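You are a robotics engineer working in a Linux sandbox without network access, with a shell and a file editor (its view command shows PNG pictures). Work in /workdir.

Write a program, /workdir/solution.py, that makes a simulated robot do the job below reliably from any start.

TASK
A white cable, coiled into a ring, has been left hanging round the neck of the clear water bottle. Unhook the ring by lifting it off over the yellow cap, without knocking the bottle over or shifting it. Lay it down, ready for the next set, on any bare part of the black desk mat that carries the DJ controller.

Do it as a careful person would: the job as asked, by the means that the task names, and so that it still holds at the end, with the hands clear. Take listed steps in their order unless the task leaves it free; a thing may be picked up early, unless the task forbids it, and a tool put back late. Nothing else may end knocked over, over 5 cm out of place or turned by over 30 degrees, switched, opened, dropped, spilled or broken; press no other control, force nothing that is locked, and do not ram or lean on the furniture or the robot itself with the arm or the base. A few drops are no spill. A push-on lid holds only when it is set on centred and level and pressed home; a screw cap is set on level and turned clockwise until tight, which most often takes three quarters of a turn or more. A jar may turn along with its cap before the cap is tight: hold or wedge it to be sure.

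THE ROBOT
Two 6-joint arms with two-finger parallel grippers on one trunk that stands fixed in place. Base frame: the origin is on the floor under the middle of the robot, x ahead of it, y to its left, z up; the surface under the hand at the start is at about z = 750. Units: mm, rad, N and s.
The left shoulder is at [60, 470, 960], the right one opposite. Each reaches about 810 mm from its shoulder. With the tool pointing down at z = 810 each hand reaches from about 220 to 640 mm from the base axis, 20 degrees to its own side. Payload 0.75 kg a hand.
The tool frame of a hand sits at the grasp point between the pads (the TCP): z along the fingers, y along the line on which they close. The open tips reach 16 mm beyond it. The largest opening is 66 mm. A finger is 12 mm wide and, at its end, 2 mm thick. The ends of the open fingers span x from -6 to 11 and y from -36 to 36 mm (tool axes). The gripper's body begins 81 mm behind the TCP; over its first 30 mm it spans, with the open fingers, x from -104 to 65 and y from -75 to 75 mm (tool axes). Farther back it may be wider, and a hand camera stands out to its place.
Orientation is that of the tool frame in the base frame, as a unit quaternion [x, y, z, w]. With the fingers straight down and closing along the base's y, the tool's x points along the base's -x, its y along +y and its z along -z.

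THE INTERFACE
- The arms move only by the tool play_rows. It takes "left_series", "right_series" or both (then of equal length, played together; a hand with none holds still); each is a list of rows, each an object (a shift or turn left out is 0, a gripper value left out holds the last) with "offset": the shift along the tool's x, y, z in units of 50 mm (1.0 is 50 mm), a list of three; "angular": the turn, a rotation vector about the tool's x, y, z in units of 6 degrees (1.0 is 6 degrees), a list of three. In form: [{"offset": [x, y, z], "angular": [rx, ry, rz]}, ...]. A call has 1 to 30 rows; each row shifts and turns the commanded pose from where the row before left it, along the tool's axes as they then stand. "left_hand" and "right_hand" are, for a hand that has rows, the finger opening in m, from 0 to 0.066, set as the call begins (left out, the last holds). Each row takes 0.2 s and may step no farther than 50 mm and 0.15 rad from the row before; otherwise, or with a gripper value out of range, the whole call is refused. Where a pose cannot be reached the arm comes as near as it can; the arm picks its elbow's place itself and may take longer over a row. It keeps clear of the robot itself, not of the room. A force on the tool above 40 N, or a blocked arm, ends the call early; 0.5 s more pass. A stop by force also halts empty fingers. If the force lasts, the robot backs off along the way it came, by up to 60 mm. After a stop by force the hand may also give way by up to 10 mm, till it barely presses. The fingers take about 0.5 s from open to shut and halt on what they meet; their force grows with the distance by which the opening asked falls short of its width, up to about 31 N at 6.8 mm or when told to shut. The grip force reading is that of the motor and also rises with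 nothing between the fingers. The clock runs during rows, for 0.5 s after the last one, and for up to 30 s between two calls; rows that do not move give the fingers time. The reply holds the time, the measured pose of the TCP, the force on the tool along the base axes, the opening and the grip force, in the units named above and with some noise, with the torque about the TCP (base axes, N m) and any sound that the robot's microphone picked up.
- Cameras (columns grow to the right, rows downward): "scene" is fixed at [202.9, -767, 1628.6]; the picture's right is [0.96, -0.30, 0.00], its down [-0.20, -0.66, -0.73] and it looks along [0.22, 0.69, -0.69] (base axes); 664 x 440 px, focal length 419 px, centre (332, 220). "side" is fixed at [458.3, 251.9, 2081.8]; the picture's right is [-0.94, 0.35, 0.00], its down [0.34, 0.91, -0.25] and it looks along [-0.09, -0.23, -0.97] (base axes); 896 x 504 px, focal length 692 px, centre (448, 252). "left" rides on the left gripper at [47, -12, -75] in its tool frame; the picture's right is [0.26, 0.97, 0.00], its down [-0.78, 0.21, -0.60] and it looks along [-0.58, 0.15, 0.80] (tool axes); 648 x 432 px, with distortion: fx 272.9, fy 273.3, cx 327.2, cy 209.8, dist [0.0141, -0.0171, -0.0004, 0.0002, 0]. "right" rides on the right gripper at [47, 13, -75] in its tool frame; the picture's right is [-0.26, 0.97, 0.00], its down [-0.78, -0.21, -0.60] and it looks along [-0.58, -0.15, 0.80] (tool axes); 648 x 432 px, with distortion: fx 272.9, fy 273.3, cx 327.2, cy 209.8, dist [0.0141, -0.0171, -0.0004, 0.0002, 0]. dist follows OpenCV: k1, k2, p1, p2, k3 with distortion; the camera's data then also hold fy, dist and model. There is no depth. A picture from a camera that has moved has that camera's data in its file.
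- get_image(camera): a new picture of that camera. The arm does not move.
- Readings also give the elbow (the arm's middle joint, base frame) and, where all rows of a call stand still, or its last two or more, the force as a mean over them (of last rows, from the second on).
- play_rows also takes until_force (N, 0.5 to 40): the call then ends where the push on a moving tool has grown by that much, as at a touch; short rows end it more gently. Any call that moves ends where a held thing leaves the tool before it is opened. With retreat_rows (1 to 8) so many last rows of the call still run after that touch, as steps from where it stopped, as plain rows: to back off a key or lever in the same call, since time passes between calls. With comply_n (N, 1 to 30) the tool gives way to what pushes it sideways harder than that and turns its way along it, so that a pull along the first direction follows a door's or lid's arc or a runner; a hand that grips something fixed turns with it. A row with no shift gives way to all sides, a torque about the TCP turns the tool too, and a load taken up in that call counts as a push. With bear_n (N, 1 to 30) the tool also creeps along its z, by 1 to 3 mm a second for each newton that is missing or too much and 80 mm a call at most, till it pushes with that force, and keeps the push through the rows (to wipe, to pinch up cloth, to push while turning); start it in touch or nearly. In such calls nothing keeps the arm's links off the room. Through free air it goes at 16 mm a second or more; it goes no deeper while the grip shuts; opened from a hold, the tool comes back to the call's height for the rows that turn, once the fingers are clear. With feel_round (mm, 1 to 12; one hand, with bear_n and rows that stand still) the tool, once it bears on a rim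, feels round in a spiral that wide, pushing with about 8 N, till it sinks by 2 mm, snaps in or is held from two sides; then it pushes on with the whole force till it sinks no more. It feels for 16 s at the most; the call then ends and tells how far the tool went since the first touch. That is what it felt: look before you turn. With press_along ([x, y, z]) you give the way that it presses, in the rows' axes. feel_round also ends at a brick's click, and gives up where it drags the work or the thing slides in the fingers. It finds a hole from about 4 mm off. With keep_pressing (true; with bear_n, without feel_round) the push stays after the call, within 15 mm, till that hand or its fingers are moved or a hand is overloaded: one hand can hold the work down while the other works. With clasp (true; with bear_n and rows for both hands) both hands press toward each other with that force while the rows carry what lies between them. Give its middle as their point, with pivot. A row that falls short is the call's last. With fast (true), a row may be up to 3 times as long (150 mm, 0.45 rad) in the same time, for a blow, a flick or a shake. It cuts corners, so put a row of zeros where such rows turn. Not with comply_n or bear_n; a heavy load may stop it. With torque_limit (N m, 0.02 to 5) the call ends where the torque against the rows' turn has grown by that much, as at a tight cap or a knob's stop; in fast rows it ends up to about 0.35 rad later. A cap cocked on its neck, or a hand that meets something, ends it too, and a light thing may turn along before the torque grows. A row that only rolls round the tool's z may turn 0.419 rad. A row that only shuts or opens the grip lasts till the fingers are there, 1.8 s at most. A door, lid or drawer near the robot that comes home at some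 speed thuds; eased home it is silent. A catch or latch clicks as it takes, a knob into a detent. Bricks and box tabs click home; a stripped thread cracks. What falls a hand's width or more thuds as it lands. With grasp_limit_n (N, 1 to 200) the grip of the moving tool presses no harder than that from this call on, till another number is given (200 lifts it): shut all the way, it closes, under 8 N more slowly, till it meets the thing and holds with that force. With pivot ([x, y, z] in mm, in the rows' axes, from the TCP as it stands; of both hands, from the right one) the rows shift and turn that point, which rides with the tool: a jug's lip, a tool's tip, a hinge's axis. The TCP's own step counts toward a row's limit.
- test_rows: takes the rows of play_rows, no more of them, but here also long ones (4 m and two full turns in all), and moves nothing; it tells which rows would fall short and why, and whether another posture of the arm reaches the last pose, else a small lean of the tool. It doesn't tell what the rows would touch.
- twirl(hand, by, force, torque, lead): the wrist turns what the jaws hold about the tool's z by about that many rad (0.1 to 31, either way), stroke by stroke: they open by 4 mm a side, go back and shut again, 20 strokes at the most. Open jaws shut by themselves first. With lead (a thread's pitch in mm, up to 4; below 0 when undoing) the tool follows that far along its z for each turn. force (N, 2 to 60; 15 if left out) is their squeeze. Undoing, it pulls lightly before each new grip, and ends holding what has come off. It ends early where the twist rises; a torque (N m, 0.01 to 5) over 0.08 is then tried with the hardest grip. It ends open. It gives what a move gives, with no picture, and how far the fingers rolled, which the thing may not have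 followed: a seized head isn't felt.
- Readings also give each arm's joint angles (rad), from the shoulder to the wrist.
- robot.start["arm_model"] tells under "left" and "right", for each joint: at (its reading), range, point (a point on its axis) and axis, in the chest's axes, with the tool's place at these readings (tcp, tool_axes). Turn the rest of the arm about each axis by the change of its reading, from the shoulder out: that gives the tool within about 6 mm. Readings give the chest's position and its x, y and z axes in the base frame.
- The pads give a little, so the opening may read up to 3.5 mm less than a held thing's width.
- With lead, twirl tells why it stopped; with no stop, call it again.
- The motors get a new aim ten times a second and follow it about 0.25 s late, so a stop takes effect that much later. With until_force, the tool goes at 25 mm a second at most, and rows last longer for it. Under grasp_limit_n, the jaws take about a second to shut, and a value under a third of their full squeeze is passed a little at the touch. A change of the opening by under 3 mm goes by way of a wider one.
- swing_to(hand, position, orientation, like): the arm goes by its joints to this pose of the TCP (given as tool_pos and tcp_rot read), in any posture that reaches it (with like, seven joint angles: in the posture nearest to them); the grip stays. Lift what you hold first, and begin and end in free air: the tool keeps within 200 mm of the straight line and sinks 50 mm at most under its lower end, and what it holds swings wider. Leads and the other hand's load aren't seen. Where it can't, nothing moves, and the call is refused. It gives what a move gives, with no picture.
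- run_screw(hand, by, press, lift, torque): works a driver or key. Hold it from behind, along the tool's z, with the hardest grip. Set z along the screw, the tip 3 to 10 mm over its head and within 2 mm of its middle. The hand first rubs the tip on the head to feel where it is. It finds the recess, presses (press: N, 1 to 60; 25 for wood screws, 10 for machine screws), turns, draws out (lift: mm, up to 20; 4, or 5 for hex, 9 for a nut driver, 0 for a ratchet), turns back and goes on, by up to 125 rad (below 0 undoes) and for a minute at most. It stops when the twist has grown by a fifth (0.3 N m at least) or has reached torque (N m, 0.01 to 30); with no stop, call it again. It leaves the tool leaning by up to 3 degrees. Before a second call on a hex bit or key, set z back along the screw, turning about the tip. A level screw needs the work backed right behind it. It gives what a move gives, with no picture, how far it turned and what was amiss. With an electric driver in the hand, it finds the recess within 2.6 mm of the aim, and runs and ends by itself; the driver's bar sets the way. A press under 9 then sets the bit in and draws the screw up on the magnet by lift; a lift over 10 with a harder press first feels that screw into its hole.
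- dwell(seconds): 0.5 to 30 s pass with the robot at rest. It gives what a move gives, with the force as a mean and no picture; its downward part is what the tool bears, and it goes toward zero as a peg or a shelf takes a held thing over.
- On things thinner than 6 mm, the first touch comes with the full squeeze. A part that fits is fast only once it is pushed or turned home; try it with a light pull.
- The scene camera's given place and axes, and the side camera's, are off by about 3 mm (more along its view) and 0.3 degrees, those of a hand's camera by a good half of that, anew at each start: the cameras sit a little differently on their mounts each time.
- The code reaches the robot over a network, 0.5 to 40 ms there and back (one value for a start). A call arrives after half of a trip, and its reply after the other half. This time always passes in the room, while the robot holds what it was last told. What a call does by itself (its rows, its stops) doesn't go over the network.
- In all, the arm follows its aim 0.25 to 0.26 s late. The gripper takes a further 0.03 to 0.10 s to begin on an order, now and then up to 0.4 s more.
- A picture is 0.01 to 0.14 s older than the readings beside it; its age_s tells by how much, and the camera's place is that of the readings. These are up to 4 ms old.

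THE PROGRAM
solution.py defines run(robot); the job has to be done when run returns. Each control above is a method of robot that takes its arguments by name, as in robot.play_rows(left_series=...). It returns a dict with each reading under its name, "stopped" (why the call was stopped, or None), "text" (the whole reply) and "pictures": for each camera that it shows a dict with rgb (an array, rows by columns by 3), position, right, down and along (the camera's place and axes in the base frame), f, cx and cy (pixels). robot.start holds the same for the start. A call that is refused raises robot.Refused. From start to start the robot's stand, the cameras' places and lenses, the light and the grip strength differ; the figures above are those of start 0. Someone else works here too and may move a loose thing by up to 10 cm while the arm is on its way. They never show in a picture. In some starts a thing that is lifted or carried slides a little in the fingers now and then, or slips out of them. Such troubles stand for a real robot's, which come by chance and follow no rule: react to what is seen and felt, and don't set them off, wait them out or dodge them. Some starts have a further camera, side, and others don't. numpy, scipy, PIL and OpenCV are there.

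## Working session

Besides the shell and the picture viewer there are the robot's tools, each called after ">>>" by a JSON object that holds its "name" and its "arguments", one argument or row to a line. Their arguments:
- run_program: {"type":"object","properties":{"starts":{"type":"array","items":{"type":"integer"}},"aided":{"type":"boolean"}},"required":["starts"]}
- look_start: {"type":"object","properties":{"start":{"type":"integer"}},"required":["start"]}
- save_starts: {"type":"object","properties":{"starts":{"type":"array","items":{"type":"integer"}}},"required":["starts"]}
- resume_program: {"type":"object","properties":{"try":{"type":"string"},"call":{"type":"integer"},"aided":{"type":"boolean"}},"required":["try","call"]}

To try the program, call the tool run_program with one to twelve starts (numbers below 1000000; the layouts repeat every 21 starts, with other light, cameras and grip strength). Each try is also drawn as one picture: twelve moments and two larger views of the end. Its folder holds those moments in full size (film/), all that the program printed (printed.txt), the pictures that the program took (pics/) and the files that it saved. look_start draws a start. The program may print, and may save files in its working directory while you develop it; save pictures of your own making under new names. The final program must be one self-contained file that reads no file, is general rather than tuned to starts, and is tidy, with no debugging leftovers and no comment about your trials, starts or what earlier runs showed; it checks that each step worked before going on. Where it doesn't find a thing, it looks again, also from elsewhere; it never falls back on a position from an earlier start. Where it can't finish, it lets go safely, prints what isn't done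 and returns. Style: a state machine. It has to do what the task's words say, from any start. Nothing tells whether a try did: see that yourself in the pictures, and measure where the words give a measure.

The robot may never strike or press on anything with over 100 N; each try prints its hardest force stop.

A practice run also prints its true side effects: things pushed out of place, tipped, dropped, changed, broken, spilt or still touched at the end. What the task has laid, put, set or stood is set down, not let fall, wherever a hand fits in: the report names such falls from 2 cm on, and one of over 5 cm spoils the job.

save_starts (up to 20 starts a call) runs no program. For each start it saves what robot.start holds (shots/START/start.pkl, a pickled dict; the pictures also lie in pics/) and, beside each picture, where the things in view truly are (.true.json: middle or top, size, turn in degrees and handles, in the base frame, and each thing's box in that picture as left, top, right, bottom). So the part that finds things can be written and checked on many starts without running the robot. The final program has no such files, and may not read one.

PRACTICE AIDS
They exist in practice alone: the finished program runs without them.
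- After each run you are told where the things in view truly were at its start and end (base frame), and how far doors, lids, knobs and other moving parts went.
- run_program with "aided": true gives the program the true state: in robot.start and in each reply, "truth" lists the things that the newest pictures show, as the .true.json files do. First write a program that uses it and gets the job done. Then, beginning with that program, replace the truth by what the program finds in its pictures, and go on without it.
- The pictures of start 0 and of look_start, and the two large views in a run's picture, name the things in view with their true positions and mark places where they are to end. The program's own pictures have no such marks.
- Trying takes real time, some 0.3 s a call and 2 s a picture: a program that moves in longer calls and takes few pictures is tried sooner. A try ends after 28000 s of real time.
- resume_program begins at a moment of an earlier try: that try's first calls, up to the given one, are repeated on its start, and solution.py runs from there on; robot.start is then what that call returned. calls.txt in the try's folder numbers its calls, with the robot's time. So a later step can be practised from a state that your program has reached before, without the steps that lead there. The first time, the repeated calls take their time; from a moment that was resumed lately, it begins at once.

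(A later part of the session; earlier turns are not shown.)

>>> {"name": "run_program", "arguments": {
  "starts": [50513,61724,72935,84147,95358,106569,217780,328991,430102,541313,652524,763735]
}}

```text
start 50513: the program ran to its end; ended at 88 s after 64 calls; force stops 0; side effects: none; picture: runs/021_start50513/film.png
truly, at the start (base frame, mm): coiled cable middle [393.0, 150.0, 906.0], turned 1.0 degrees; desk mat middle [364.0, -237.0, 751.0], turned -90.0 degrees; lid middle [370.0, 150.0, 960.0], turned -90.0 degrees; water bottle middle [370.0, 150.0, 856.0], turned -90.0 degrees; left jog wheel middle [329.0, -152.0, 793.0], turned to -0.0 degrees (shut 0.0, open 360.0); left filter knob middle [305.0, -216.0, 794.0], turned to -0.0 degrees (shut -140.0, open 140.0); left bass knob middle [328.0, -216.0, 794.0], turned to -0.0 degrees (shut -140.0, open 140.0); left treble knob middle [350.0, -217.0, 794.0], turned to -0.0 degrees (shut -140.0, open 140.0); left channel fader middle [285.0, -217.0, 792.0], slid to 36.0 (shut 0.0, open 36.0); left deck third pad middle [268.0, -169.0, 787.0], slid to -0.0 (shut 0.0, open 2.0); left deck second pad middle [268.0, -149.0, 787.0], slid to -0.0 (shut 0.0, open 2.0); left deck fourth pad middle [268.0, -188.0, 787.0], slid to -0.0 (shut 0.0, open 2.0); left deck first pad middle [269.0, -130.0, 787.0], slid to -0.0 (shut 0.0, open 2.0); left gain knob middle [373.0, -217.0, 794.0], turned to 40.0 degrees (shut -140.0, open 140.0); headphone level knob middle [326.0, -242.0, 793.0], turned to -0.0 degrees (shut -140.0, open 140.0); left pad mode key middle [253.0, -130.0, 787.0], slid to -0.0 (shut 0.0, open 2.0)
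truly, at the end (base frame, mm): coiled cable middle [317.0, -31.0, 760.0], turned 1.0 degrees; desk mat middle [364.0, -237.0, 751.0], turned -90.0 degrees; lid middle [370.0, 150.0, 960.0], turned -90.0 degrees; water bottle middle [370.0, 150.0, 856.0], turned -90.0 degrees; speaker volume down key middle [327.0, -688.0, 817.0], slid to -0.0 (shut 0.0, open 2.0); speaker volume up key middle [318.0, -701.0, 817.0], slid to -0.0 (shut 0.0, open 2.0); speaker pairing key middle [308.0, -713.0, 817.0], slid to -0.0 (shut 0.0, open 2.0); speaker power key middle [299.0, -726.0, 817.0], slid to -0.0 (shut 0.0, open 2.0); sixth sample pad middle [225.0, -605.0, 774.0], slid to -0.0 (shut 0.0, open 2.0); second sample pad middle [249.0, -623.0, 774.0], slid to -0.0 (shut 0.0, open 2.0); seventh sample pad middle [205.0, -630.0, 774.0], slid to -0.0 (shut 0.0, open 2.0); third sample pad middle [229.0, -649.0, 774.0], slid to -0.0 (shut 0.0, open 2.0); fifth sample pad middle [245.0, -579.0, 774.0], slid to -0.0 (shut 0.0, open 2.0); first sample pad middle [269.0, -597.0, 774.0], slid to -0.0 (shut 0.0, open 2.0); roll mode key middle [273.0, -641.0, 774.0], slid to -0.0 (shut 0.0, open 2.0); cues mode key middle [253.0, -667.0, 774.0], slid to -0.0 (shut 0.0, open 2.0)
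truly, parts that move: left jog wheel turns from 0 (shut) to 360 (open) degrees: -0 at the start, -0 to -0 on the way, -0 at the end; left filter knob turns from -140 (shut) to 140 (open) degrees: -0 at the start, -0 to -0 on the way, -0 at the end; left bass knob turns from -140 (shut) to 140 (open) degrees: -0 at the start, -0 to -0 on the way, -0 at the end; left treble knob turns from -140 (shut) to 140 (open) degrees: -0 at the start, -0 to -0 on the way, -0 at the end; left channel fader slides from 0 (shut) to 36 (open) mm: 36 at the start, 36 to 36 on the way, 36 at the end; left deck third pad slides from 0 (shut) to 2 (open) mm: -0 at the start, -0 to -0 on the way, -0 at the end; left deck second pad slides from 0 (shut) to 2 (open) mm: -0 at the start, -0 to -0 on the way, -0 at the end; left deck fourth pad slides from 0 (shut) to 2 (open) mm: -0 at the start, -0 to -0 on the way, -0 at the end
The ring lies on the bare mat.

start 61724: the program ran to its end; ended at 88 s after 65 calls; force stops 0; side effects: none; picture: runs/021_start61724/film.png
truly, at the start (base frame, mm): coiled cable middle [393.0, 150.0, 906.0], turned 1.0 degrees; desk mat middle [364.0, -237.0, 751.0], turned -90.0 degrees; lid middle [370.0, 150.0, 960.0], turned -90.0 degrees; water bottle middle [370.0, 150.0, 856.0], turned -90.0 degrees; left jog wheel middle [329.0, -152.0, 793.0], turned to -0.0 degrees (shut 0.0, open 360.0); left filter knob middle [305.0, -216.0, 794.0], turned to -0.0 degrees (shut -140.0, open 140.0); left bass knob middle [328.0, -216.0, 794.0], turned to -0.0 degrees (shut -140.0, open 140.0); left treble knob middle [350.0, -217.0, 794.0], turned to -0.0 degrees (shut -140.0, open 140.0); left channel fader middle [285.0,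 -217.0, 792.0], slid to 36.0 (shut 0.0, open 36.0); left deck third pad middle [268.0, -169.0, 787.0], slid to -0.0 (shut 0.0, open 2.0); left gain knob middle [373.0, -217.0, 794.0], turned to 40.0 degrees (shut -140.0, open 140.0); headphone level knob middle [326.0, -242.0, 793.0], turned to -0.0 degrees (shut -140.0, open 140.0); left deck second pad middle [268.0, -149.0, 787.0], slid to -0.0 (shut 0.0, open 2.0); left deck fourth pad middle [268.0, -188.0, 787.0], slid to -0.0 (shut 0.0, open 2.0); main level knob middle [283.0, -242.0, 793.0], turned to 50.0 degrees (shut -140.0, open 140.0); left deck first pad middle [269.0, -130.0, 787.0], slid to -0.0 (shut 0.0, open 2.0)
truly, at the end (base frame, mm): coiled cable middle [309.0, -29.0, 760.0], turned 0.0 degrees; desk mat middle [364.0, -237.0, 751.0], turned -90.0 degrees; lid middle [370.0, 150.0, 960.0], turned -90.0 degrees; water bottle middle [370.0, 150.0, 856.0], turned -90.0 degrees; speaker volume down key middle [327.0, -688.0, 817.0], slid to -0.0 (shut 0.0, open 2.0); speaker volume up key middle [318.0, -701.0, 817.0], slid to -0.0 (shut 0.0, open 2.0); speaker pairing key middle [308.0, -713.0, 817.0], slid to -0.0 (shut 0.0, open 2.0); speaker power key middle [299.0, -726.0, 817.0], slid to -0.0 (shut 0.0, open 2.0); sixth sample pad middle [225.0, -605.0, 774.0], slid to -0.0 (shut 0.0, open 2.0); seventh sample pad middle [205.0, -630.0, 774.0], slid to -0.0 (shut 0.0, open 2.0); second sample pad middle [249.0, -623.0, 774.0], slid to -0.0 (shut 0.0, open 2.0); third sample pad middle [229.0, -649.0, 774.0], slid to -0.0 (shut 0.0, open 2.0); fifth sample pad middle [245.0, -579.0, 774.0], slid to -0.0 (shut 0.0, open 2.0); eighth sample pad middle [185.0, -656.0, 774.0], slid to -0.0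 (shut 0.0, open 2.0); first sample pad middle [269.0, -597.0, 774.0], slid to -0.0 (shut 0.0, open 2.0); fourth sample pad middle [210.0, -675.0, 774.0], slid to -0.0 (shut 0.0, open 2.0)
truly, parts that move: left jog wheel turns from 0 (shut) to 360 (open) degrees: -0 at the start, -0 to -0 on the way, 0 at the end; left filter knob turns from -140 (shut) to 140 (open) degrees: -0 at the start, -0 to -0 on the way, 0 at the end; left bass knob turns from -140 (shut) to 140 (open) degrees: -0 at the start, -0 to -0 on the way, 0 at the end; left treble knob turns from -140 (shut) to 140 (open) degrees: -0 at the start, -0 to -0 on the way, 0 at the end; left channel fader slides from 0 (shut) to 36 (open) mm: 36 at the start, 36 to 36 on the way, 36 at the end; left deck third pad slides from 0 (shut) to 2 (open) mm: -0 at the start, -0 to -0 on the way, -0 at the end; left gain knob turns from -140 (shut) to 140 (open) degrees: 40 at the start, 40 to 40 on the way, 40 at the end; headphone level knob turns from -140 (shut) to 140 (open) degrees: -0 at the start, -0 to -0 on the way, -0 at the end
The ring lies on the bare mat.

start 72935: the program ran to its end; ended at 90 s after 66 calls; force stops 0; side effects: none; picture: runs/021_start72935/film.png
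truly, at the start (base frame, mm): coiled cable middle [393.0, 150.0, 906.0], turned 1.0 degrees; desk mat middle [364.0, -237.0, 751.0], turned -90.0 degrees; lid middle [370.0, 150.0, 960.0], turned -90.0 degrees; left treble knob middle [350.0, -217.0, 794.0], turned to -0.0 degrees (shut -140.0, open 140.0); left gain knob middle [373.0, -217.0, 794.0], turned to 40.0 degrees (shut -140.0, open 140.0); left bass knob middle [328.0, -216.0, 794.0], turned to -0.0 degrees (shut -140.0, open 140.0); browse knob middle [368.0, -243.0, 794.0], turned to -0.0 degrees (shut 0.0, open 360.0); headphone level knob middle [326.0, -242.0, 793.0], turned to -0.0 degrees (shut -140.0, open 140.0); left filter knob middle [305.0, -216.0, 794.0], turned to -0.0 degrees (shut -140.0, open 140.0); right treble knob middle [350.0, -269.0, 794.0], turned to -0.0 degrees (shut -140.0, open 140.0); right gain knob middle [372.0, -269.0, 794.0], turned to 40.0 degrees (shut -140.0, open 140.0); left load key middle [347.0, -236.0, 787.0], slid to -0.0 (shut 0.0, open 2.0); left jog wheel middle [329.0, -152.0, 793.0], turned to -0.0 degrees (shut 0.0, open 360.0); right bass knob middle [327.0, -268.0, 794.0], turned to -0.0 degrees (shut -140.0, open 140.0); right load key middle [347.0, -249.0, 787.0], slid to -0.0 (shut 0.0, open 2.0); left channel fader middle [285.0, -217.0, 792.0], slid to 36.0 (shut 0.0, open 36.0)
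truly, at the end (base frame, mm): coiled cable middle [302.0, -41.0, 760.0], turned 2.0 degrees; desk mat middle [365.0, -237.0, 751.0], turned -90.0 degrees; lid middle [370.0, 150.0, 960.0], turned -90.0 degrees; water bottle middle [370.0, 150.0, 856.0], turned -90.0 degrees; speaker volume down key middle [327.0, -688.0, 817.0], slid to -0.0 (shut 0.0, open 2.0); speaker volume up key middle [318.0, -701.0, 817.0], slid to -0.0 (shut 0.0, open 2.0); speaker pairing key middle [308.0, -713.0, 817.0], slid to -0.0 (shut 0.0, open 2.0); speaker power key middle [299.0, -726.0, 817.0], slid to -0.0 (shut 0.0, open 2.0); sixth sample pad middle [225.0, -605.0, 774.0], slid to -0.0 (shut 0.0, open 2.0); second sample pad middle [249.0, -623.0, 774.0], slid to -0.0 (shut 0.0, open 2.0); seventh sample pad middle [205.0, -630.0, 774.0], slid to -0.0 (shut 0.0, open 2.0); third sample pad middle [229.0, -649.0, 774.0], slid to -0.0 (shut 0.0, open 2.0); fifth sample pad middle [245.0, -579.0, 774.0], slid to -0.0 (shut 0.0, open 2.0); first sample pad middle [269.0, -597.0, 774.0], slid to -0.0 (shut 0.0, open 2.0); roll mode key middle [273.0, -641.0, 774.0], slid to -0.0 (shut 0.0, open 2.0); eighth sample pad middle [185.0, -656.0, 774.0], slid to -0.0 (shut 0.0, open 2.0)
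truly, parts that move: left treble knob turns from -140 (shut) to 140 (open) degrees: -0 at the start, -0 to -0 on the way, -0 at the end; left gain knob turns from -140 (shut) to 140 (open) degrees: 40 at the start, 40 to 40 on the way, 40 at the end; left bass knob turns from -140 (shut) to 140 (open) degrees: -0 at the start, -0 to -0 on the way, -0 at the end; browse knob turns from 0 (shut) to 360 (open) degrees: -0 at the start, -0 to -0 on the way, -0 at the end; headphone level knob turns from -140 (shut) to 140 (open) degrees: -0 at the start, -0 to -0 on the way, -0 at the end; left filter knob turns from -140 (shut) to 140 (open) degrees: -0 at the start, -0 to -0 on the way, -0 at the end; right treble knob turns from -140 (shut) to 140 (open) degrees: -0 at the start, -0 to -0 on the way, -0 at the end; right gain knob turns from -140 (shut) to 140 (open) degrees: 40 at the start, 40 to 40 on the way, 40 at the end
The ring lies on the bare mat.

start 84147: the program ran to its end; ended at 92 s after 68 calls; force stops 0; side effects: none; picture: runs/021_start84147/film.png
truly, at the start (base frame, mm): coiled cable middle [443.0, 200.0, 906.0], turned 1.0 degrees; desk mat middle [414.0, -187.0, 751.0], turned -90.0 degrees; lid middle [420.0, 200.0, 960.0], turned -90.0 degrees; left tempo fader middle [302.0, -58.0, 791.0], slid to 18.0 (shut 0.0, open 36.0); left play key middle [285.0, -82.0, 787.0], slid to -0.0 (shut 0.0, open 2.0); left cue key middle [284.0, -108.0, 787.0], slid to -0.0 (shut 0.0, open 2.0); left pad mode key middle [303.0, -80.0, 787.0], slid to -0.0 (shut 0.0, open 2.0); left deck first pad middle [319.0, -80.0, 787.0], slid to -0.0 (shut 0.0, open 2.0); left deck second pad middle [318.0, -99.0, 787.0], slid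 to -0.0 (shut 0.0, open 2.0); left beat key middle [284.0, -134.0, 787.0], slid to -0.0 (shut 0.0, open 2.0); left deck third pad middle [318.0, -119.0, 787.0], slid to -0.0 (shut 0.0, open 2.0); left deck fourth pad middle [318.0, -138.0, 787.0], slid to -0.0 (shut 0.0, open 2.0); crossfader middle [281.0, -171.0, 792.0], slid to 0.8 (shut 0.0, open 42.0); left jog wheel middle [379.0, -102.0, 793.0], turned to -0.0 degrees (shut 0.0, open 360.0); left channel fader middle [335.0, -167.0, 792.0], slid to 36.0 (shut 0.0, open 36.0); left filter knob middle [355.0, -166.0, 794.0], turned to -0.0 degrees (shut -140.0, open 140.0)
truly, at the end (base frame, mm): coiled cable middle [367.0, 29.0, 760.0], turned -1.0 degrees; desk mat middle [415.0, -187.0, 751.0], turned -90.0 degrees; lid middle [420.0, 200.0, 960.0], turned -90.0 degrees; water bottle middle [420.0, 200.0, 856.0], turned -90.0 degrees; speaker power key middle [349.0, -676.0, 817.0], slid to -0.0 (shut 0.0, open 2.0); speaker pairing key middle [358.0, -663.0, 817.0], slid to -0.0 (shut 0.0, open 2.0); speaker volume up key middle [368.0, -651.0, 817.0], slid to -0.0 (shut 0.0, open 2.0); speaker volume down key middle [377.0, -638.0, 817.0], slid to -0.0 (shut 0.0, open 2.0); eighth sample pad middle [235.0, -606.0, 774.0], slid to -0.0 (shut 0.0, open 2.0); pad controller tap key middle [224.0, -634.0, 773.0], slid to -0.0 (shut 0.0, open 2.0); pad controller shift key middle [210.0, -624.0, 773.0], slid to -0.0 (shut 0.0, open 2.0); pad controller mute key middle [237.0, -644.0, 773.0], slid to -0.0 (shut 0.0, open 2.0); fourth sample pad middle [260.0, -625.0, 774.0], slid to -0.0 (shut 0.0, open 2.0); loop length knob middle [269.0, -669.0, 779.0], turned to 0.0 degrees (shut -140.0, open 140.0);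 pad controller stop key middle [250.0, -654.0, 773.0], slid to -0.0 (shut 0.0, open 2.0); seventh sample pad middle [255.0, -580.0, 774.0], slid to -0.0 (shut 0.0, open 2.0)
truly, parts that move: left tempo fader slides from 0 (shut) to 36 (open) mm: 18 at the start, 18 to 18 on the way, 18 at the end; left play key slides from 0 (shut) to 2 (open) mm: -0 at the start, -0 to -0 on the way, -0 at the end; left cue key slides from 0 (shut) to 2 (open) mm: -0 at the start, -0 to -0 on the way, -0 at the end; left pad mode key slides from 0 (shut) to 2 (open) mm: -0 at the start, -0 to -0 on the way, -0 at the end; left deck first pad slides from 0 (shut) to 2 (open) mm: -0 at the start, -0 to -0 on the way, -0 at the end; left deck second pad slides from 0 (shut) to 2 (open) mm: -0 at the start, -0 to -0 on the way, -0 at the end; left beat key slides from 0 (shut) to 2 (open) mm: -0 at the start, -0 to -0 on the way, -0 at the end; left deck third pad slides from 0 (shut) to 2 (open) mm: -0 at the start, -0 to -0 on the way, -0 at the end
The ring lies on the bare mat.

start 95358: the program ran to its end; ended at 91 s after 68 calls; force stops 0; side effects: none; picture: runs/021_start95358/film.png
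truly, at the start (base frame, mm): coiled cable middle [443.0, 200.0, 906.0], turned 1.0 degrees; desk mat middle [414.0, -187.0, 751.0], turned -90.0 degrees; lid middle [420.0, 200.0, 960.0], turned -90.0 degrees; water bottle middle [420.0, 200.0, 856.0], turned -90.0 degrees; left channel fader middle [335.0, -167.0, 792.0], slid to 36.0 (shut 0.0, open 36.0); left filter knob middle [355.0, -166.0, 794.0], turned to -0.0 degrees (shut -140.0, open 140.0); main level knob middle [333.0, -192.0, 793.0], turned to 50.0 degrees (shut -140.0, open 140.0); crossfader middle [281.0, -171.0, 792.0], slid to 0.8 (shut 0.0, open 42.0); left deck fourth pad middle [318.0, -138.0, 787.0], slid to -0.0 (shut 0.0, open 2.0); left bass knob middle [378.0, -166.0, 794.0], turned to -0.0 degrees (shut -140.0, open 140.0); left deck third pad middle [318.0, -119.0, 787.0], slid to -0.0 (shut 0.0, open 2.0); left beat key middle [284.0, -134.0, 787.0], slid to -0.0 (shut 0.0, open 2.0); headphone level knob middle [376.0, -192.0, 793.0], turned to -0.0 degrees (shut -140.0, open 140.0); right channel fader middle [335.0, -216.0, 792.0], slid to 36.0 (shut 0.0, open 36.0); left listen key middle [355.0, -183.0, 787.0], slid to -0.0 (shut 0.0, open 2.0); right filter knob middle [355.0, -218.0, 794.0], turned to -0.0 degrees (shut -140.0, open 140.0)
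truly, at the end (base frame, mm): coiled cable middle [384.0, 23.0, 760.0], turned 1.0 degrees; desk mat middle [415.0, -187.0, 751.0], turned -90.0 degrees; lid middle [420.0, 200.0, 960.0], turned -90.0 degrees; water bottle middle [420.0, 200.0, 856.0], turned -90.0 degrees; speaker power key middle [349.0, -676.0, 817.0], slid to -0.0 (shut 0.0, open 2.0); speaker pairing key middle [358.0, -663.0, 817.0], slid to -0.0 (shut 0.0, open 2.0); speaker volume up key middle [368.0, -651.0, 817.0], slid to -0.0 (shut 0.0, open 2.0); speaker volume down key middle [377.0, -638.0, 817.0], slid to -0.0 (shut 0.0, open 2.0); eighth sample pad middle [235.0, -606.0, 774.0], slid to -0.0 (shut 0.0, open 2.0); pad controller shift key middle [210.0, -624.0, 773.0], slid to -0.0 (shut 0.0, open 2.0); pad controller tap key middle [224.0, -634.0, 773.0], slid to -0.0 (shut 0.0, open 2.0); pad controller mute key middle [237.0, -644.0, 773.0], slid to -0.0 (shut 0.0, open 2.0); fourth sample pad middle [260.0, -625.0, 774.0], slid to -0.0 (shut 0.0, open 2.0); loop length knob middle [269.0, -669.0, 779.0], turned to 0.0 degrees (shut -140.0, open 140.0); seventh sample pad middle [255.0, -580.0, 774.0], slid to -0.0 (shut 0.0, open 2.0); pad controller stop key middle [250.0, -654.0, 773.0], slid to -0.0 (shut 0.0, open 2.0)
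truly, parts that move: left channel fader slides from 0 (shut) to 36 (open) mm: 36 at the start, 36 to 36 on the way, 36 at the end; left filter knob turns from -140 (shut) to 140 (open) degrees: -0 at the start, -0 to -0 on the way, -0 at the end; main level knob turns from -140 (shut) to 140 (open) degrees: 50 at the start, 50 to 50 on the way, 50 at the end; crossfader slides from 0 (shut) to 42 (open) mm: 0.8 at the start, 0.8 to 0.8 on the way, 0.8 at the end; left deck fourth pad slides from 0 (shut) to 2 (open) mm: -0 at the start, -0 to -0 on the way, -0 at the end; left bass knob turns from -140 (shut) to 140 (open) degrees: -0 at the start, -0 to -0 on the way, -0 at the end; left deck third pad slides from 0 (shut) to 2 (open) mm: -0 at the start, -0 to -0 on the way, -0 at the end; left beat key slides from 0 (shut) to 2 (open) mm: -0 at the start, -0 to -0 on the way, -0 at the end
The ring lies on the bare mat.

start 106569: the program ran to its end; ended at 90 s after 70 calls; force stops 0; side effects: none; picture: runs/021_start106569/film.png
truly, at the start (base frame, mm): coiled cable middle [443.0, 200.0, 906.0], turned 1.0 degrees; desk mat middle [414.0, -187.0, 751.0], turned -90.0 degrees; lid middle [420.0, 200.0, 960.0], turned -90.0 degrees; water bottle middle [420.0, 200.0, 856.0], turned -90.0 degrees; main level knob middle [333.0, -192.0, 793.0], turned to 50.0 degrees (shut -140.0, open 140.0); left channel fader middle [335.0, -167.0, 792.0], slid to 36.0 (shut 0.0, open 36.0); left filter knob middle [355.0, -166.0, 794.0], turned to -0.0 degrees (shut -140.0, open 140.0); crossfader middle [281.0, -171.0, 792.0], slid to 0.8 (shut 0.0, open 42.0); right channel fader middle [335.0, -216.0, 792.0], slid to 36.0 (shut 0.0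, open 36.0); right filter knob middle [355.0, -218.0, 794.0], turned to -0.0 degrees (shut -140.0, open 140.0); left bass knob middle [378.0, -166.0, 794.0], turned to -0.0 degrees (shut -140.0, open 140.0); left deck fourth pad middle [318.0, -138.0, 787.0], slid to -0.0 (shut 0.0, open 2.0); headphone level knob middle [376.0, -192.0, 793.0], turned to -0.0 degrees (shut -140.0, open 140.0); left listen key middle [355.0, -183.0, 787.0], slid to -0.0 (shut 0.0, open 2.0); left beat key middle [284.0, -134.0, 787.0], slid to -0.0 (shut 0.0, open 2.0); left deck third pad middle [318.0, -119.0, 787.0], slid to -0.0 (shut 0.0, open 2.0)
truly, at the end (base frame, mm): coiled cable middle [384.0, 21.0, 760.0], turned 1.0 degrees; desk mat middle [414.0, -187.0, 751.0], turned -90.0 degrees; lid middle [420.0, 200.0, 960.0], turned -90.0 degrees; water bottle middle [420.0, 200.0, 856.0], turned -90.0 degrees; speaker power key middle [349.0, -676.0, 817.0], slid to -0.0 (shut 0.0, open 2.0); speaker pairing key middle [358.0, -663.0, 817.0], slid to -0.0 (shut 0.0, open 2.0); speaker volume up key middle [367.0, -651.0, 817.0], slid to -0.0 (shut 0.0, open 2.0); eighth sample pad middle [235.0, -606.0, 774.0], slid to -0.0 (shut 0.0, open 2.0); speaker volume down key middle [377.0, -638.0, 817.0], slid to -0.0 (shut 0.0, open 2.0); pad controller shift key middle [210.0, -624.0, 773.0], slid to -0.0 (shut 0.0, open 2.0); pad controller tap key middle [223.0, -634.0, 773.0], slid to -0.0 (shut 0.0, open 2.0); fourth sample pad middle [259.0, -625.0, 774.0], slid to -0.0 (shut 0.0, open 2.0); pad controller mute key middle [237.0, -644.0, 773.0], slid to -0.0 (shut 0.0, open 2.0); seventh sample pad middle [255.0, -580.0, 774.0], slid to -0.0 (shut 0.0, open 2.0); loop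 length knob middle [269.0, -669.0, 779.0], turned to 0.0 degrees (shut -140.0, open 140.0); pad controller stop key middle [250.0, -654.0, 773.0], slid to -0.0 (shut 0.0, open 2.0)
truly, parts that move: main level knob turns from -140 (shut) to 140 (open) degrees: 50 at the start, 50 to 50 on the way, 50 at the end; left channel fader slides from 0 (shut) to 36 (open) mm: 36 at the start, 36 to 36 on the way, 36 at the end; left filter knob turns from -140 (shut) to 140 (open) degrees: -0 at the start, -0 to -0 on the way, -0 at the end; crossfader slides from 0 (shut) to 42 (open) mm: 0.8 at the start, 0.8 to 0.8 on the way, 0.8 at the end; right channel fader slides from 0 (shut) to 36 (open) mm: 36 at the start, 36 to 36 on the way, 36 at the end; right filter knob turns from -140 (shut) to 140 (open) degrees: -0 at the start, -0 to -0 on the way, -0 at the end; left bass knob turns from -140 (shut) to 140 (open) degrees: -0 at the start, -0 to -0 on the way, -0 at the end; left deck fourth pad slides from 0 (shut) to 2 (open) mm: -0 at the start, -0 to -0 on the way, -0 at the end
The ring lies on the bare mat.

start 217780: the program ran to its end; ended at 90 s after 70 calls; force stops 0; side effects: none; picture: runs/021_start217780/film.png
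truly, at the start (base frame, mm): coiled cable middle [393.0, 100.0, 906.0], turned 1.0 degrees; desk mat middle [364.0, -287.0, 751.0], turned -90.0 degrees; lid middle [370.0, 100.0, 960.0], turned -90.0 degrees; water bottle middle [370.0, 100.0, 856.0], turned -90.0 degrees; left jog wheel middle [329.0, -202.0, 793.0], turned to -0.0 degrees (shut 0.0, open 360.0); left filter knob middle [305.0, -266.0, 794.0], turned to -0.0 degrees (shut -140.0, open 140.0); left deck second pad middle [268.0, -199.0, 787.0], slid to -0.0 (shut 0.0, open 2.0); left deck third pad middle [268.0, -219.0, 787.0], slid to -0.0 (shut 0.0, open 2.0); left channel fader middle [285.0, -267.0, 792.0], slid to 36.0 (shut 0.0, open 36.0); left deck first pad middle [269.0, -180.0, 787.0], slid to -0.0 (shut 0.0, open 2.0); left bass knob middle [328.0, -266.0, 794.0], turned to -0.0 degrees (shut -140.0, open 140.0); left deck fourth pad middle [268.0, -238.0, 787.0], slid to -0.0 (shut 0.0, open 2.0); left tempo fader middle [252.0, -158.0, 791.0], slid to 18.0 (shut 0.0, open 36.0); left pad mode key middle [253.0, -180.0, 787.0], slid to -0.0 (shut 0.0, open 2.0); left cue key middle [234.0, -208.0, 787.0], slid to -0.0 (shut 0.0, open 2.0); left play key middle [235.0, -182.0, 787.0], slid to -0.0 (shut 0.0, open 2.0)
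truly, at the end (base frame, mm): coiled cable middle [294.0, -75.0, 760.0], turned 1.0 degrees; desk mat middle [364.0, -287.0, 751.0], turned -90.0 degrees; lid middle [370.0, 100.0, 960.0], turned -90.0 degrees; water bottle middle [370.0, 100.0, 856.0], turned -90.0 degrees; slim mixer right fader middle [263.0, -536.0, 792.0], slid to 4.1 (shut 0.0, open 42.0); slim mixer crossfader middle [238.0, -524.0, 792.0], slid to 36.0 (shut 0.0, open 36.0); fifth sample pad middle [245.0, -629.0, 774.0], slid to -0.0 (shut 0.0, open 2.0); speaker volume down key middle [327.0, -738.0, 817.0], slid to -0.0 (shut 0.0, open 2.0); sixth sample pad middle [225.0, -655.0, 774.0], slid to -0.0 (shut 0.0, open 2.0); fourth bank key middle [255.0, -600.0, 773.0], slid to -0.0 (shut 0.0, open 2.0); third bank key middle [268.0, -610.0, 773.0], slid to -0.0 (shut 0.0, open 2.0); speaker volume up key middle [317.0, -751.0, 817.0], slid to -0.0 (shut 0.0, open 2.0); first sample pad middle [269.0, -647.0, 774.0], slid to -0.0 (shut 0.0, open 2.0); second sample pad middle [249.0, -673.0, 774.0], slid to -0.0 (shut 0.0, open 2.0); second bank key middle [282.0, -620.0, 774.0], slid to -0.0 (shut 0.0, open 2.0); seventh sample pad middle [205.0, -680.0, 774.0], slid to -0.0 (shut 0.0, open 2.0)
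truly, parts that move: left jog wheel turns from 0 (shut) to 360 (open) degrees: -0 at the start, -0 to -0 on the way, 0 at the end; left filter knob turns from -140 (shut) to 140 (open) degrees: -0 at the start, -0 to -0 on the way, 0 at the end; left deck second pad slides from 0 (shut) to 2 (open) mm: -0 at the start, -0 to -0 on the way, -0 at the end; left deck third pad slides from 0 (shut) to 2 (open) mm: -0 at the start, -0 to -0 on the way, -0 at the end; left channel fader slides from 0 (shut) to 36 (open) mm: 36 at the start, 36 to 36 on the way, 36 at the end; left deck first pad slides from 0 (shut) to 2 (open) mm: -0 at the start, -0 to -0 on the way, -0 at the end; left bass knob turns from -140 (shut) to 140 (open) degrees: -0 at the start, -0 to -0 on the way, 0 at the end; left deck fourth pad slides from 0 (shut) to 2 (open) mm: -0 at the start, -0 to -0 on the way, -0 at the end
The ring lies on the bare mat.

start 328991: the program ran to its end; ended at 90 s after 69 calls; force stops 0; side effects: none; picture: runs/021_start328991/film.png
truly, at the start (base frame, mm): coiled cable middle [393.0, 150.0, 906.0], turned 1.0 degrees; desk mat middle [364.0, -237.0, 751.0], turned -90.0 degrees; lid middle [370.0, 150.0, 960.0], turned -90.0 degrees; water bottle middle [370.0, 150.0, 856.0], turned -90.0 degrees; left jog wheel middle [329.0, -152.0, 793.0], turned to -0.0 degrees (shut 0.0, open 360.0); left bass knob middle [328.0, -216.0, 794.0], turned to -0.0 degrees (shut -140.0, open 140.0); left filter knob middle [305.0, -216.0, 794.0], turned to -0.0 degrees (shut -140.0, open 140.0); left treble knob middle [350.0, -217.0, 794.0], turned to -0.0 degrees (shut -140.0, open 140.0); left channel fader middle [285.0, -217.0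, 792.0], slid to 36.0 (shut 0.0, open 36.0); left deck third pad middle [268.0, -169.0, 787.0], slid to -0.0 (shut 0.0, open 2.0); left deck second pad middle [268.0, -149.0, 787.0], slid to -0.0 (shut 0.0, open 2.0); left gain knob middle [373.0, -217.0, 794.0], turned to 40.0 degrees (shut -140.0, open 140.0); left deck fourth pad middle [268.0, -188.0, 787.0], slid to -0.0 (shut 0.0, open 2.0); left deck first pad middle [269.0, -130.0, 787.0], slid to -0.0 (shut 0.0, open 2.0); headphone level knob middle [326.0, -242.0, 793.0], turned to -0.0 degrees (shut -140.0, open 140.0); main level knob middle [283.0, -242.0, 793.0], turned to 50.0 degrees (shut -140.0, open 140.0)
truly, at the end (base frame, mm): coiled cable middle [305.0, -36.0, 760.0], turned 1.0 degrees; desk mat middle [365.0, -237.0, 751.0], turned -90.0 degrees; lid middle [370.0, 150.0, 960.0], turned -90.0 degrees; water bottle middle [370.0, 150.0, 856.0], turned -90.0 degrees; speaker volume down key middle [327.0, -688.0, 817.0], slid to -0.0 (shut 0.0, open 2.0); speaker volume up key middle [318.0, -701.0, 817.0], slid to -0.0 (shut 0.0, open 2.0); speaker pairing key middle [308.0, -713.0, 817.0], slid to -0.0 (shut 0.0, open 2.0); speaker power key middle [299.0, -726.0, 817.0], slid to -0.0 (shut 0.0, open 2.0); sixth sample pad middle [225.0, -605.0, 774.0], slid to -0.0 (shut 0.0, open 2.0); seventh sample pad middle [205.0, -630.0, 774.0], slid to -0.0 (shut 0.0, open 2.0); second sample pad middle [249.0, -623.0, 774.0], slid to -0.0 (shut 0.0, open 2.0); third sample pad middle [229.0, -649.0, 774.0], slid to -0.0 (shut 0.0, open 2.0); fifth sample pad middle [245.0, -579.0, 774.0], slid to -0.0 (shut 0.0, open 2.0); eighth sample pad middle [185.0, -656.0, 774.0], slid to -0.0 (shut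 0.0, open 2.0); first sample pad middle [269.0, -597.0, 774.0], slid to -0.0 (shut 0.0, open 2.0); fourth sample pad middle [210.0, -675.0, 774.0], slid to -0.0 (shut 0.0, open 2.0)
truly, parts that move: left jog wheel turns from 0 (shut) to 360 (open) degrees: -0 at the start, -0 to -0 on the way, 0 at the end; left bass knob turns from -140 (shut) to 140 (open) degrees: -0 at the start, -0 to -0 on the way, 0 at the end; left filter knob turns from -140 (shut) to 140 (open) degrees: -0 at the start, -0 to -0 on the way, 0 at the end; left treble knob turns from -140 (shut) to 140 (open) degrees: -0 at the start, -0 to -0 on the way, 0 at the end; left channel fader slides from 0 (shut) to 36 (open) mm: 36 at the start, 36 to 36 on the way, 36 at the end; left deck third pad slides from 0 (shut) to 2 (open) mm: -0 at the start, -0 to -0 on the way, -0 at the end; left deck second pad slides from 0 (shut) to 2 (open) mm: -0 at the start, -0 to -0 on the way, -0 at the end; left gain knob turns from -140 (shut) to 140 (open) degrees: 40 at the start, 40 to 40 on the way, 40 at the end
The ring lies on the bare mat.

start 430102: the program ran to its end; ended at 91 s after 68 calls; force stops 0; side effects: none; picture: runs/021_start430102/film.png
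truly, at the start (base frame, mm): coiled cable middle [393.0, 100.0, 906.0], turned 1.0 degrees; desk mat middle [364.0, -287.0, 751.0], turned -90.0 degrees; lid middle [370.0, 100.0, 960.0], turned -90.0 degrees; water bottle middle [370.0, 100.0, 856.0], turned -90.0 degrees; left tempo fader middle [252.0, -158.0, 791.0], slid to 18.0 (shut 0.0, open 36.0); left jog wheel middle [329.0, -202.0, 793.0], turned to -0.0 degrees (shut 0.0, open 360.0); left filter knob middle [305.0, -266.0, 794.0], turned to -0.0 degrees (shut -140.0, open 140.0); record player volume knob middle [520.0, 128.0, 808.0], turned to -140.0 degrees (shut -140.0, open 140.0); left channel fader middle [285.0, -267.0, 792.0], slid to 36.0 (shut 0.0, open 36.0); left bass knob middle [328.0, -266.0, 794.0], turned to -0.0 degrees (shut -140.0, open 140.0); left deck third pad middle [268.0, -219.0, 787.0], slid to -0.0 (shut 0.0, open 2.0); left deck second pad middle [268.0, -199.0, 787.0], slid to -0.0 (shut 0.0, open 2.0); left deck fourth pad middle [268.0, -238.0, 787.0], slid to -0.0 (shut 0.0, open 2.0); main level knob middle [283.0, -292.0, 793.0], turned to 50.0 degrees (shut -140.0, open 140.0); left deck first pad middle [269.0, -180.0, 787.0], slid to -0.0 (shut 0.0, open 2.0); left treble knob middle [350.0, -267.0, 794.0], turned to -0.0 degrees (shut -140.0, open 140.0)
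truly, at the end (base frame, mm): coiled cable middle [288.0, -78.0, 760.0], turned 2.0 degrees; desk mat middle [364.0, -287.0, 751.0], turned -90.0 degrees; lid middle [370.0, 100.0, 960.0], turned -90.0 degrees; water bottle middle [370.0, 100.0, 856.0], turned -90.0 degrees; slim mixer right fader middle [263.0, -535.0, 792.0], slid to 4.2 (shut 0.0, open 42.0); slim mixer crossfader middle [238.0, -524.0, 792.0], slid to 36.0 (shut 0.0, open 36.0); fifth sample pad middle [245.0, -629.0, 774.0], slid to -0.0 (shut 0.0, open 2.0); fourth bank key middle [255.0, -600.0, 773.0], slid to -0.0 (shut 0.0, open 2.0); third bank key middle [268.0, -610.0, 773.0], slid to -0.0 (shut 0.0, open 2.0); sixth sample pad middle [225.0, -655.0, 774.0], slid to -0.0 (shut 0.0, open 2.0); speaker volume down key middle [327.0, -738.0, 817.0], slid to -0.0 (shut 0.0, open 2.0); first sample pad middle [269.0, -647.0, 774.0], slid to -0.0 (shut 0.0, open 2.0); second bank key middle [282.0, -620.0, 774.0], slid to -0.0 (shut 0.0, open 2.0); second sample pad middle [249.0, -673.0, 774.0], slid to -0.0 (shut 0.0, open 2.0); first bank key middle [295.0, -630.0, 774.0], slid to -0.0 (shut 0.0, open 2.0); sample level knob middle [314.0, -645.0, 779.0], turned to 30.0 degrees (shut -140.0, open 140.0)
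truly, parts that move: left tempo fader slides from 0 (shut) to 36 (open) mm: 18 at the start, 18 to 18 on the way, 18 at the end; left jog wheel turns from 0 (shut) to 360 (open) degrees: -0 at the start, -0 to -0 on the way, -0 at the end; left filter knob turns from -140 (shut) to 140 (open) degrees: -0 at the start, -0 to -0 on the way, -0 at the end; record player volume knob turns from -140 (shut) to 140 (open) degrees: -140 at the start, -140 to -140 on the way, -140 at the end; left channel fader slides from 0 (shut) to 36 (open) mm: 36 at the start, 36 to 36 on the way, 36 at the end; left bass knob turns from -140 (shut) to 140 (open) degrees: -0 at the start, -0 to -0 on the way, -0 at the end; left deck third pad slides from 0 (shut) to 2 (open) mm: -0 at the start, -0 to -0 on the way, -0 at the end; left deck second pad slides from 0 (shut) to 2 (open) mm: -0 at the start, -0 to -0 on the way, -0 at the end
The ring lies on the bare mat.

start 541313: the program ran to its end; ended at 90 s after 66 calls; force stops 0; side effects: none; picture: runs/021_start541313/film.png
truly, at the start (base frame, mm): coiled cable middle [393.0, 150.0, 906.0], turned 1.0 degrees; desk mat middle [364.0, -237.0, 751.0], turned -90.0 degrees; lid middle [370.0, 150.0, 960.0], turned -90.0 degrees; left treble knob middle [350.0, -217.0, 794.0], turned to -0.0 degrees (shut -140.0, open 140.0); browse knob middle [368.0, -243.0, 794.0], turned to -0.0 degrees (shut 0.0, open 360.0); left gain knob middle [373.0, -217.0, 794.0], turned to 40.0 degrees (shut -140.0, open 140.0); left bass knob middle [328.0, -216.0, 794.0], turned to -0.0 degrees (shut -140.0, open 140.0); headphone level knob middle [326.0, -242.0, 793.0], turned to -0.0 degrees (shut -140.0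, open 140.0); right treble knob middle [350.0, -269.0, 794.0], turned to -0.0 degrees (shut -140.0, open 140.0); right gain knob middle [372.0, -269.0, 794.0], turned to 40.0 degrees (shut -140.0, open 140.0); right bass knob middle [327.0, -268.0, 794.0], turned to -0.0 degrees (shut -140.0, open 140.0); left filter knob middle [305.0, -216.0, 794.0], turned to -0.0 degrees (shut -140.0, open 140.0); left load key middle [347.0, -236.0, 787.0], slid to -0.0 (shut 0.0, open 2.0); right load key middle [347.0, -249.0, 787.0], slid to -0.0 (shut 0.0, open 2.0); right filter knob middle [305.0, -268.0, 794.0], turned to -0.0 degrees (shut -140.0, open 140.0); main level knob middle [283.0, -242.0, 793.0], turned to 50.0 degrees (shut -140.0, open 140.0)
truly, at the end (base frame, mm): coiled cable middle [318.0, -27.0, 760.0], turned 1.0 degrees; desk mat middle [365.0, -237.0, 751.0], turned -90.0 degrees; lid middle [370.0, 150.0, 960.0], turned -90.0 degrees; water bottle middle [370.0, 150.0, 856.0], turned -90.0 degrees; speaker volume down key middle [327.0, -688.0, 817.0], slid to -0.0 (shut 0.0, open 2.0); speaker volume up key middle [318.0, -701.0, 817.0], slid to -0.0 (shut 0.0, open 2.0); speaker pairing key middle [308.0, -713.0, 817.0], slid to -0.0 (shut 0.0, open 2.0); speaker power key middle [299.0, -726.0, 817.0], slid to -0.0 (shut 0.0, open 2.0); sixth sample pad middle [225.0, -605.0, 774.0], slid to -0.0 (shut 0.0, open 2.0); seventh sample pad middle [205.0, -630.0, 774.0], slid to -0.0 (shut 0.0, open 2.0); second sample pad middle [249.0, -623.0, 774.0], slid to -0.0 (shut 0.0, open 2.0); third sample pad middle [229.0, -649.0, 774.0], slid to -0.0 (shut 0.0, open 2.0); fifth sample pad middle [245.0, -579.0, 774.0], slid to -0.0 (shut 0.0, open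 2.0); first sample pad middle [269.0, -597.0, 774.0], slid to -0.0 (shut 0.0, open 2.0); eighth sample pad middle [185.0, -656.0, 774.0], slid to -0.0 (shut 0.0, open 2.0); fourth sample pad middle [210.0, -675.0, 774.0], slid to -0.0 (shut 0.0, open 2.0)
truly, parts that move: left treble knob turns from -140 (shut) to 140 (open) degrees: -0 at the start, -0 to -0 on the way, 0 at the end; browse knob turns from 0 (shut) to 360 (open) degrees: -0 at the start, -0 to -0 on the way, -0 at the end; left gain knob turns from -140 (shut) to 140 (open) degrees: 40 at the start, 40 to 40 on the way, 40 at the end; left bass knob turns from -140 (shut) to 140 (open) degrees: -0 at the start, -0 to -0 on the way, 0 at the end; headphone level knob turns from -140 (shut) to 140 (open) degrees: -0 at the start, -0 to -0 on the way, -0 at the end; right treble knob turns from -140 (shut) to 140 (open) degrees: -0 at the start, -0 to -0 on the way, -0 at the end; right gain knob turns from -140 (shut) to 140 (open) degrees: 40 at the start, 40 to 40 on the way, 40 at the end; right bass knob turns from -140 (shut) to 140 (open) degrees: -0 at the start, -0 to -0 on the way, -0 at the end
The ring lies on the bare mat.

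start 652524: the program ran to its end; ended at 91 s after 72 calls; force stops 0; side effects: none; picture: runs/021_start652524/film.png
truly, at the start (base frame, mm): coiled cable middle [443.0, 200.0, 906.0], turned 1.0 degrees; desk mat middle [414.0, -187.0, 751.0], turned -90.0 degrees; lid middle [420.0, 200.0, 960.0], turned -90.0 degrees; water bottle middle [420.0, 200.0, 856.0], turned -90.0 degrees; left cue key middle [284.0, -108.0, 787.0], slid to -0.0 (shut 0.0, open 2.0); left beat key middle [284.0, -134.0, 787.0], slid to -0.0 (shut 0.0, open 2.0); crossfader middle [281.0, -171.0, 792.0], slid to 0.8 (shut 0.0, open 42.0); left play key middle [285.0, -82.0, 787.0], slid to -0.0 (shut 0.0, open 2.0); left tempo fader middle [302.0, -58.0, 791.0], slid to 18.0 (shut 0.0, open 36.0); left pad mode key middle [303.0, -80.0, 787.0], slid to -0.0 (shut 0.0, open 2.0); left deck third pad middle [318.0, -119.0, 787.0], slid to -0.0 (shut 0.0, open 2.0); left deck second pad middle [318.0, -99.0, 787.0], slid to -0.0 (shut 0.0, open 2.0); left deck fourth pad middle [318.0, -138.0, 787.0], slid to -0.0 (shut 0.0, open 2.0); left deck first pad middle [319.0, -80.0, 787.0], slid to -0.0 (shut 0.0, open 2.0); left channel fader middle [335.0, -167.0, 792.0], slid to 36.0 (shut 0.0, open 36.0); left filter knob middle [355.0, -166.0, 794.0], turned to -0.0 degrees (shut -140.0, open 140.0)
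truly, at the end (base frame, mm): coiled cable middle [364.0, 14.0, 760.0], turned 0.0 degrees; desk mat middle [414.0, -187.0, 751.0], turned -90.0 degrees; lid middle [420.0, 200.0, 960.0], turned -90.0 degrees; water bottle middle [420.0, 200.0, 856.0], turned -90.0 degrees; speaker power key middle [349.0, -676.0, 817.0], slid to -0.0 (shut 0.0, open 2.0); speaker pairing key middle [358.0, -663.0, 817.0], slid to -0.0 (shut 0.0, open 2.0); speaker volume up key middle [367.0, -651.0, 817.0], slid to -0.0 (shut 0.0, open 2.0); speaker volume down key middle [377.0, -638.0, 817.0], slid to -0.0 (shut 0.0, open 2.0); eighth sample pad middle [235.0, -606.0, 774.0], slid to -0.0 (shut 0.0, open 2.0); pad controller tap key middle [223.0, -634.0, 773.0], slid to -0.0 (shut 0.0, open 2.0); pad controller shift key middle [210.0, -624.0, 773.0], slid to -0.0 (shut 0.0, open 2.0); pad controller mute key middle [237.0, -644.0, 773.0], slid to -0.0 (shut 0.0, open 2.0); fourth sample pad middle [259.0, -625.0, 774.0], slid to -0.0 (shut 0.0, open 2.0); loop length knob middle [269.0, -669.0, 779.0], turned to 0.0 degrees (shut -140.0, open 140.0); seventh sample pad middle [255.0, -580.0, 774.0], slid to -0.0 (shut 0.0, open 2.0); pad controller stop key middle [250.0, -654.0, 773.0], slid to -0.0 (shut 0.0, open 2.0)
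truly, parts that move: left cue key slides from 0 (shut) to 2 (open) mm: -0 at the start, -0 to -0 on the way, -0 at the end; left beat key slides from 0 (shut) to 2 (open) mm: -0 at the start, -0 to -0 on the way, -0 at the end; crossfader slides from 0 (shut) to 42 (open) mm: 0.8 at the start, 0.8 to 0.8 on the way, 0.8 at the end; left play key slides from 0 (shut) to 2 (open) mm: -0 at the start, -0 to -0 on the way, -0 at the end; left tempo fader slides from 0 (shut) to 36 (open) mm: 18 at the start, 18 to 18 on the way, 18 at the end; left pad mode key slides from 0 (shut) to 2 (open) mm: -0 at the start, -0 to -0 on the way, -0 at the end; left deck third pad slides from 0 (shut) to 2 (open) mm: -0 at the start, -0 to -0 on the way, -0 at the end; left deck second pad slides from 0 (shut) to 2 (open) mm: -0 at the start, -0 to -0 on the way, -0 at the end
The ring lies on the bare mat.

start 763735: the program ran to its end; ended at 92 s after 71 calls; force stops 0; side effects: none; picture: runs/021_start763735/film.png
truly, at the start (base frame, mm): coiled cable middle [393.0, 100.0, 906.0], turned 1.0 degrees; desk mat middle [364.0, -287.0, 751.0], turned -90.0 degrees; lid middle [370.0, 100.0, 960.0], turned -90.0 degrees; water bottle middle [370.0, 100.0, 856.0], turned -90.0 degrees; left tempo fader middle [252.0, -158.0, 791.0], slid to 18.0 (shut 0.0, open 36.0); left jog wheel middle [329.0, -202.0, 793.0], turned to -0.0 degrees (shut 0.0, open 360.0); left filter knob middle [305.0, -266.0, 794.0], turned to -0.0 degrees (shut -140.0, open 140.0); left channel fader middle [285.0, -267.0, 792.0], slid to 36.0 (shut 0.0, open 36.0); left bass knob middle [328.0, -266.0, 794.0], turned to -0.0 degrees (shut -140.0, open 140.0); left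 deck third pad middle [268.0, -219.0, 787.0], slid to -0.0 (shut 0.0, open 2.0); left deck second pad middle [268.0, -199.0, 787.0], slid to -0.0 (shut 0.0, open 2.0); left deck fourth pad middle [268.0, -238.0, 787.0], slid to -0.0 (shut 0.0, open 2.0); left deck first pad middle [269.0, -180.0, 787.0], slid to -0.0 (shut 0.0, open 2.0); main level knob middle [283.0, -292.0, 793.0], turned to 50.0 degrees (shut -140.0, open 140.0); left pad mode key middle [253.0, -180.0, 787.0], slid to -0.0 (shut 0.0, open 2.0); left treble knob middle [350.0, -267.0, 794.0], turned to -0.0 degrees (shut -140.0, open 140.0)
truly, at the end (base frame, mm): coiled cable middle [301.0, -78.0, 760.0], turned 1.0 degrees; desk mat middle [364.0, -287.0, 751.0], turned -90.0 degrees; lid middle [370.0, 100.0, 960.0], turned -90.0 degrees; water bottle middle [370.0, 100.0, 856.0], turned -90.0 degrees; slim mixer right fader middle [263.0, -536.0, 792.0], slid to 4.1 (shut 0.0, open 42.0); slim mixer crossfader middle [238.0, -524.0, 792.0], slid to 36.0 (shut 0.0, open 36.0); fifth sample pad middle [245.0, -629.0, 774.0], slid to -0.0 (shut 0.0, open 2.0); fourth bank key middle [255.0, -600.0, 773.0], slid to -0.0 (shut 0.0, open 2.0); speaker volume down key middle [327.0, -738.0, 817.0], slid to -0.0 (shut 0.0, open 2.0); sixth sample pad middle [225.0, -655.0, 774.0], slid to -0.0 (shut 0.0, open 2.0); third bank key middle [268.0, -610.0, 773.0], slid to -0.0 (shut 0.0, open 2.0); first sample pad middle [269.0, -647.0, 774.0], slid to -0.0 (shut 0.0, open 2.0); speaker volume up key middle [317.0, -751.0, 817.0], slid to -0.0 (shut 0.0, open 2.0); second bank key middle [282.0, -620.0, 774.0], slid to -0.0 (shut 0.0, open 2.0); second sample pad middle [249.0, -673.0, 774.0],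 slid to -0.0 (shut 0.0, open 2.0); seventh sample pad middle [205.0, -680.0, 774.0], slid to -0.0 (shut 0.0, open 2.0)
truly, parts that move: left tempo fader slides from 0 (shut) to 36 (open) mm: 18 at the start, 18 to 18 on the way, 18 at the end; left jog wheel turns from 0 (shut) to 360 (open) degrees: -0 at the start, -0 to -0 on the way, -0 at the end; left filter knob turns from -140 (shut) to 140 (open) degrees: -0 at the start, -0 to -0 on the way, -0 at the end; left channel fader slides from 0 (shut) to 36 (open) mm: 36 at the start, 36 to 36 on the way, 36 at the end; left bass knob turns from -140 (shut) to 140 (open) degrees: -0 at the start, -0 to -0 on the way, -0 at the end; left deck third pad slides from 0 (shut) to 2 (open) mm: -0 at the start, -0 to -0 on the way, -0 at the end; left deck second pad slides from 0 (shut) to 2 (open) mm: -0 at the start, -0 to -0 on the way, -0 at the end; left deck fourth pad slides from 0 (shut) to 2 (open) mm: -0 at the start, -0 to -0 on the way, -0 at the end
The ring lies on the bare mat.
```

```bash
cd /workdir && for d in runs/020_* runs/021_*; do cmp -s solution.py $d/solution.py || echo "differs $d"; done; cat runs/02[01]_*/printed.txt | sort | uniq -c
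python3 - <<'E'
import glob, numpy as np
from PIL import Image, ImageDraw, ImageEnhance
for run in ("020","021"):
    ds=sorted(glob.glob(f"runs/{run}_*"))
    tiles=[]
    for d in ds:
        f=sorted(glob.glob(d+"/film/*.png"))[-1]
        im=Image.open(f).convert("RGB")
        a=np.asarray(im).astype(float)/255
        im=Image.fromarray((a**0.6*255).astype(np.uint8)).resize((480,318))
        ImageDraw.Draw(im).text((4,4),d.split("_")[-1],fill=(255,255,0))
        tiles.append(im)
    sheet=Image.new("RGB",(480*4,318*3))
    for i,t in enumerate(tiles): sheet.paste(t,(480*(i%4),318*(i//4)))
    sheet.save(f"ends_{run}.png")
E
```

```text
     24 The ring lies on the bare mat.
```

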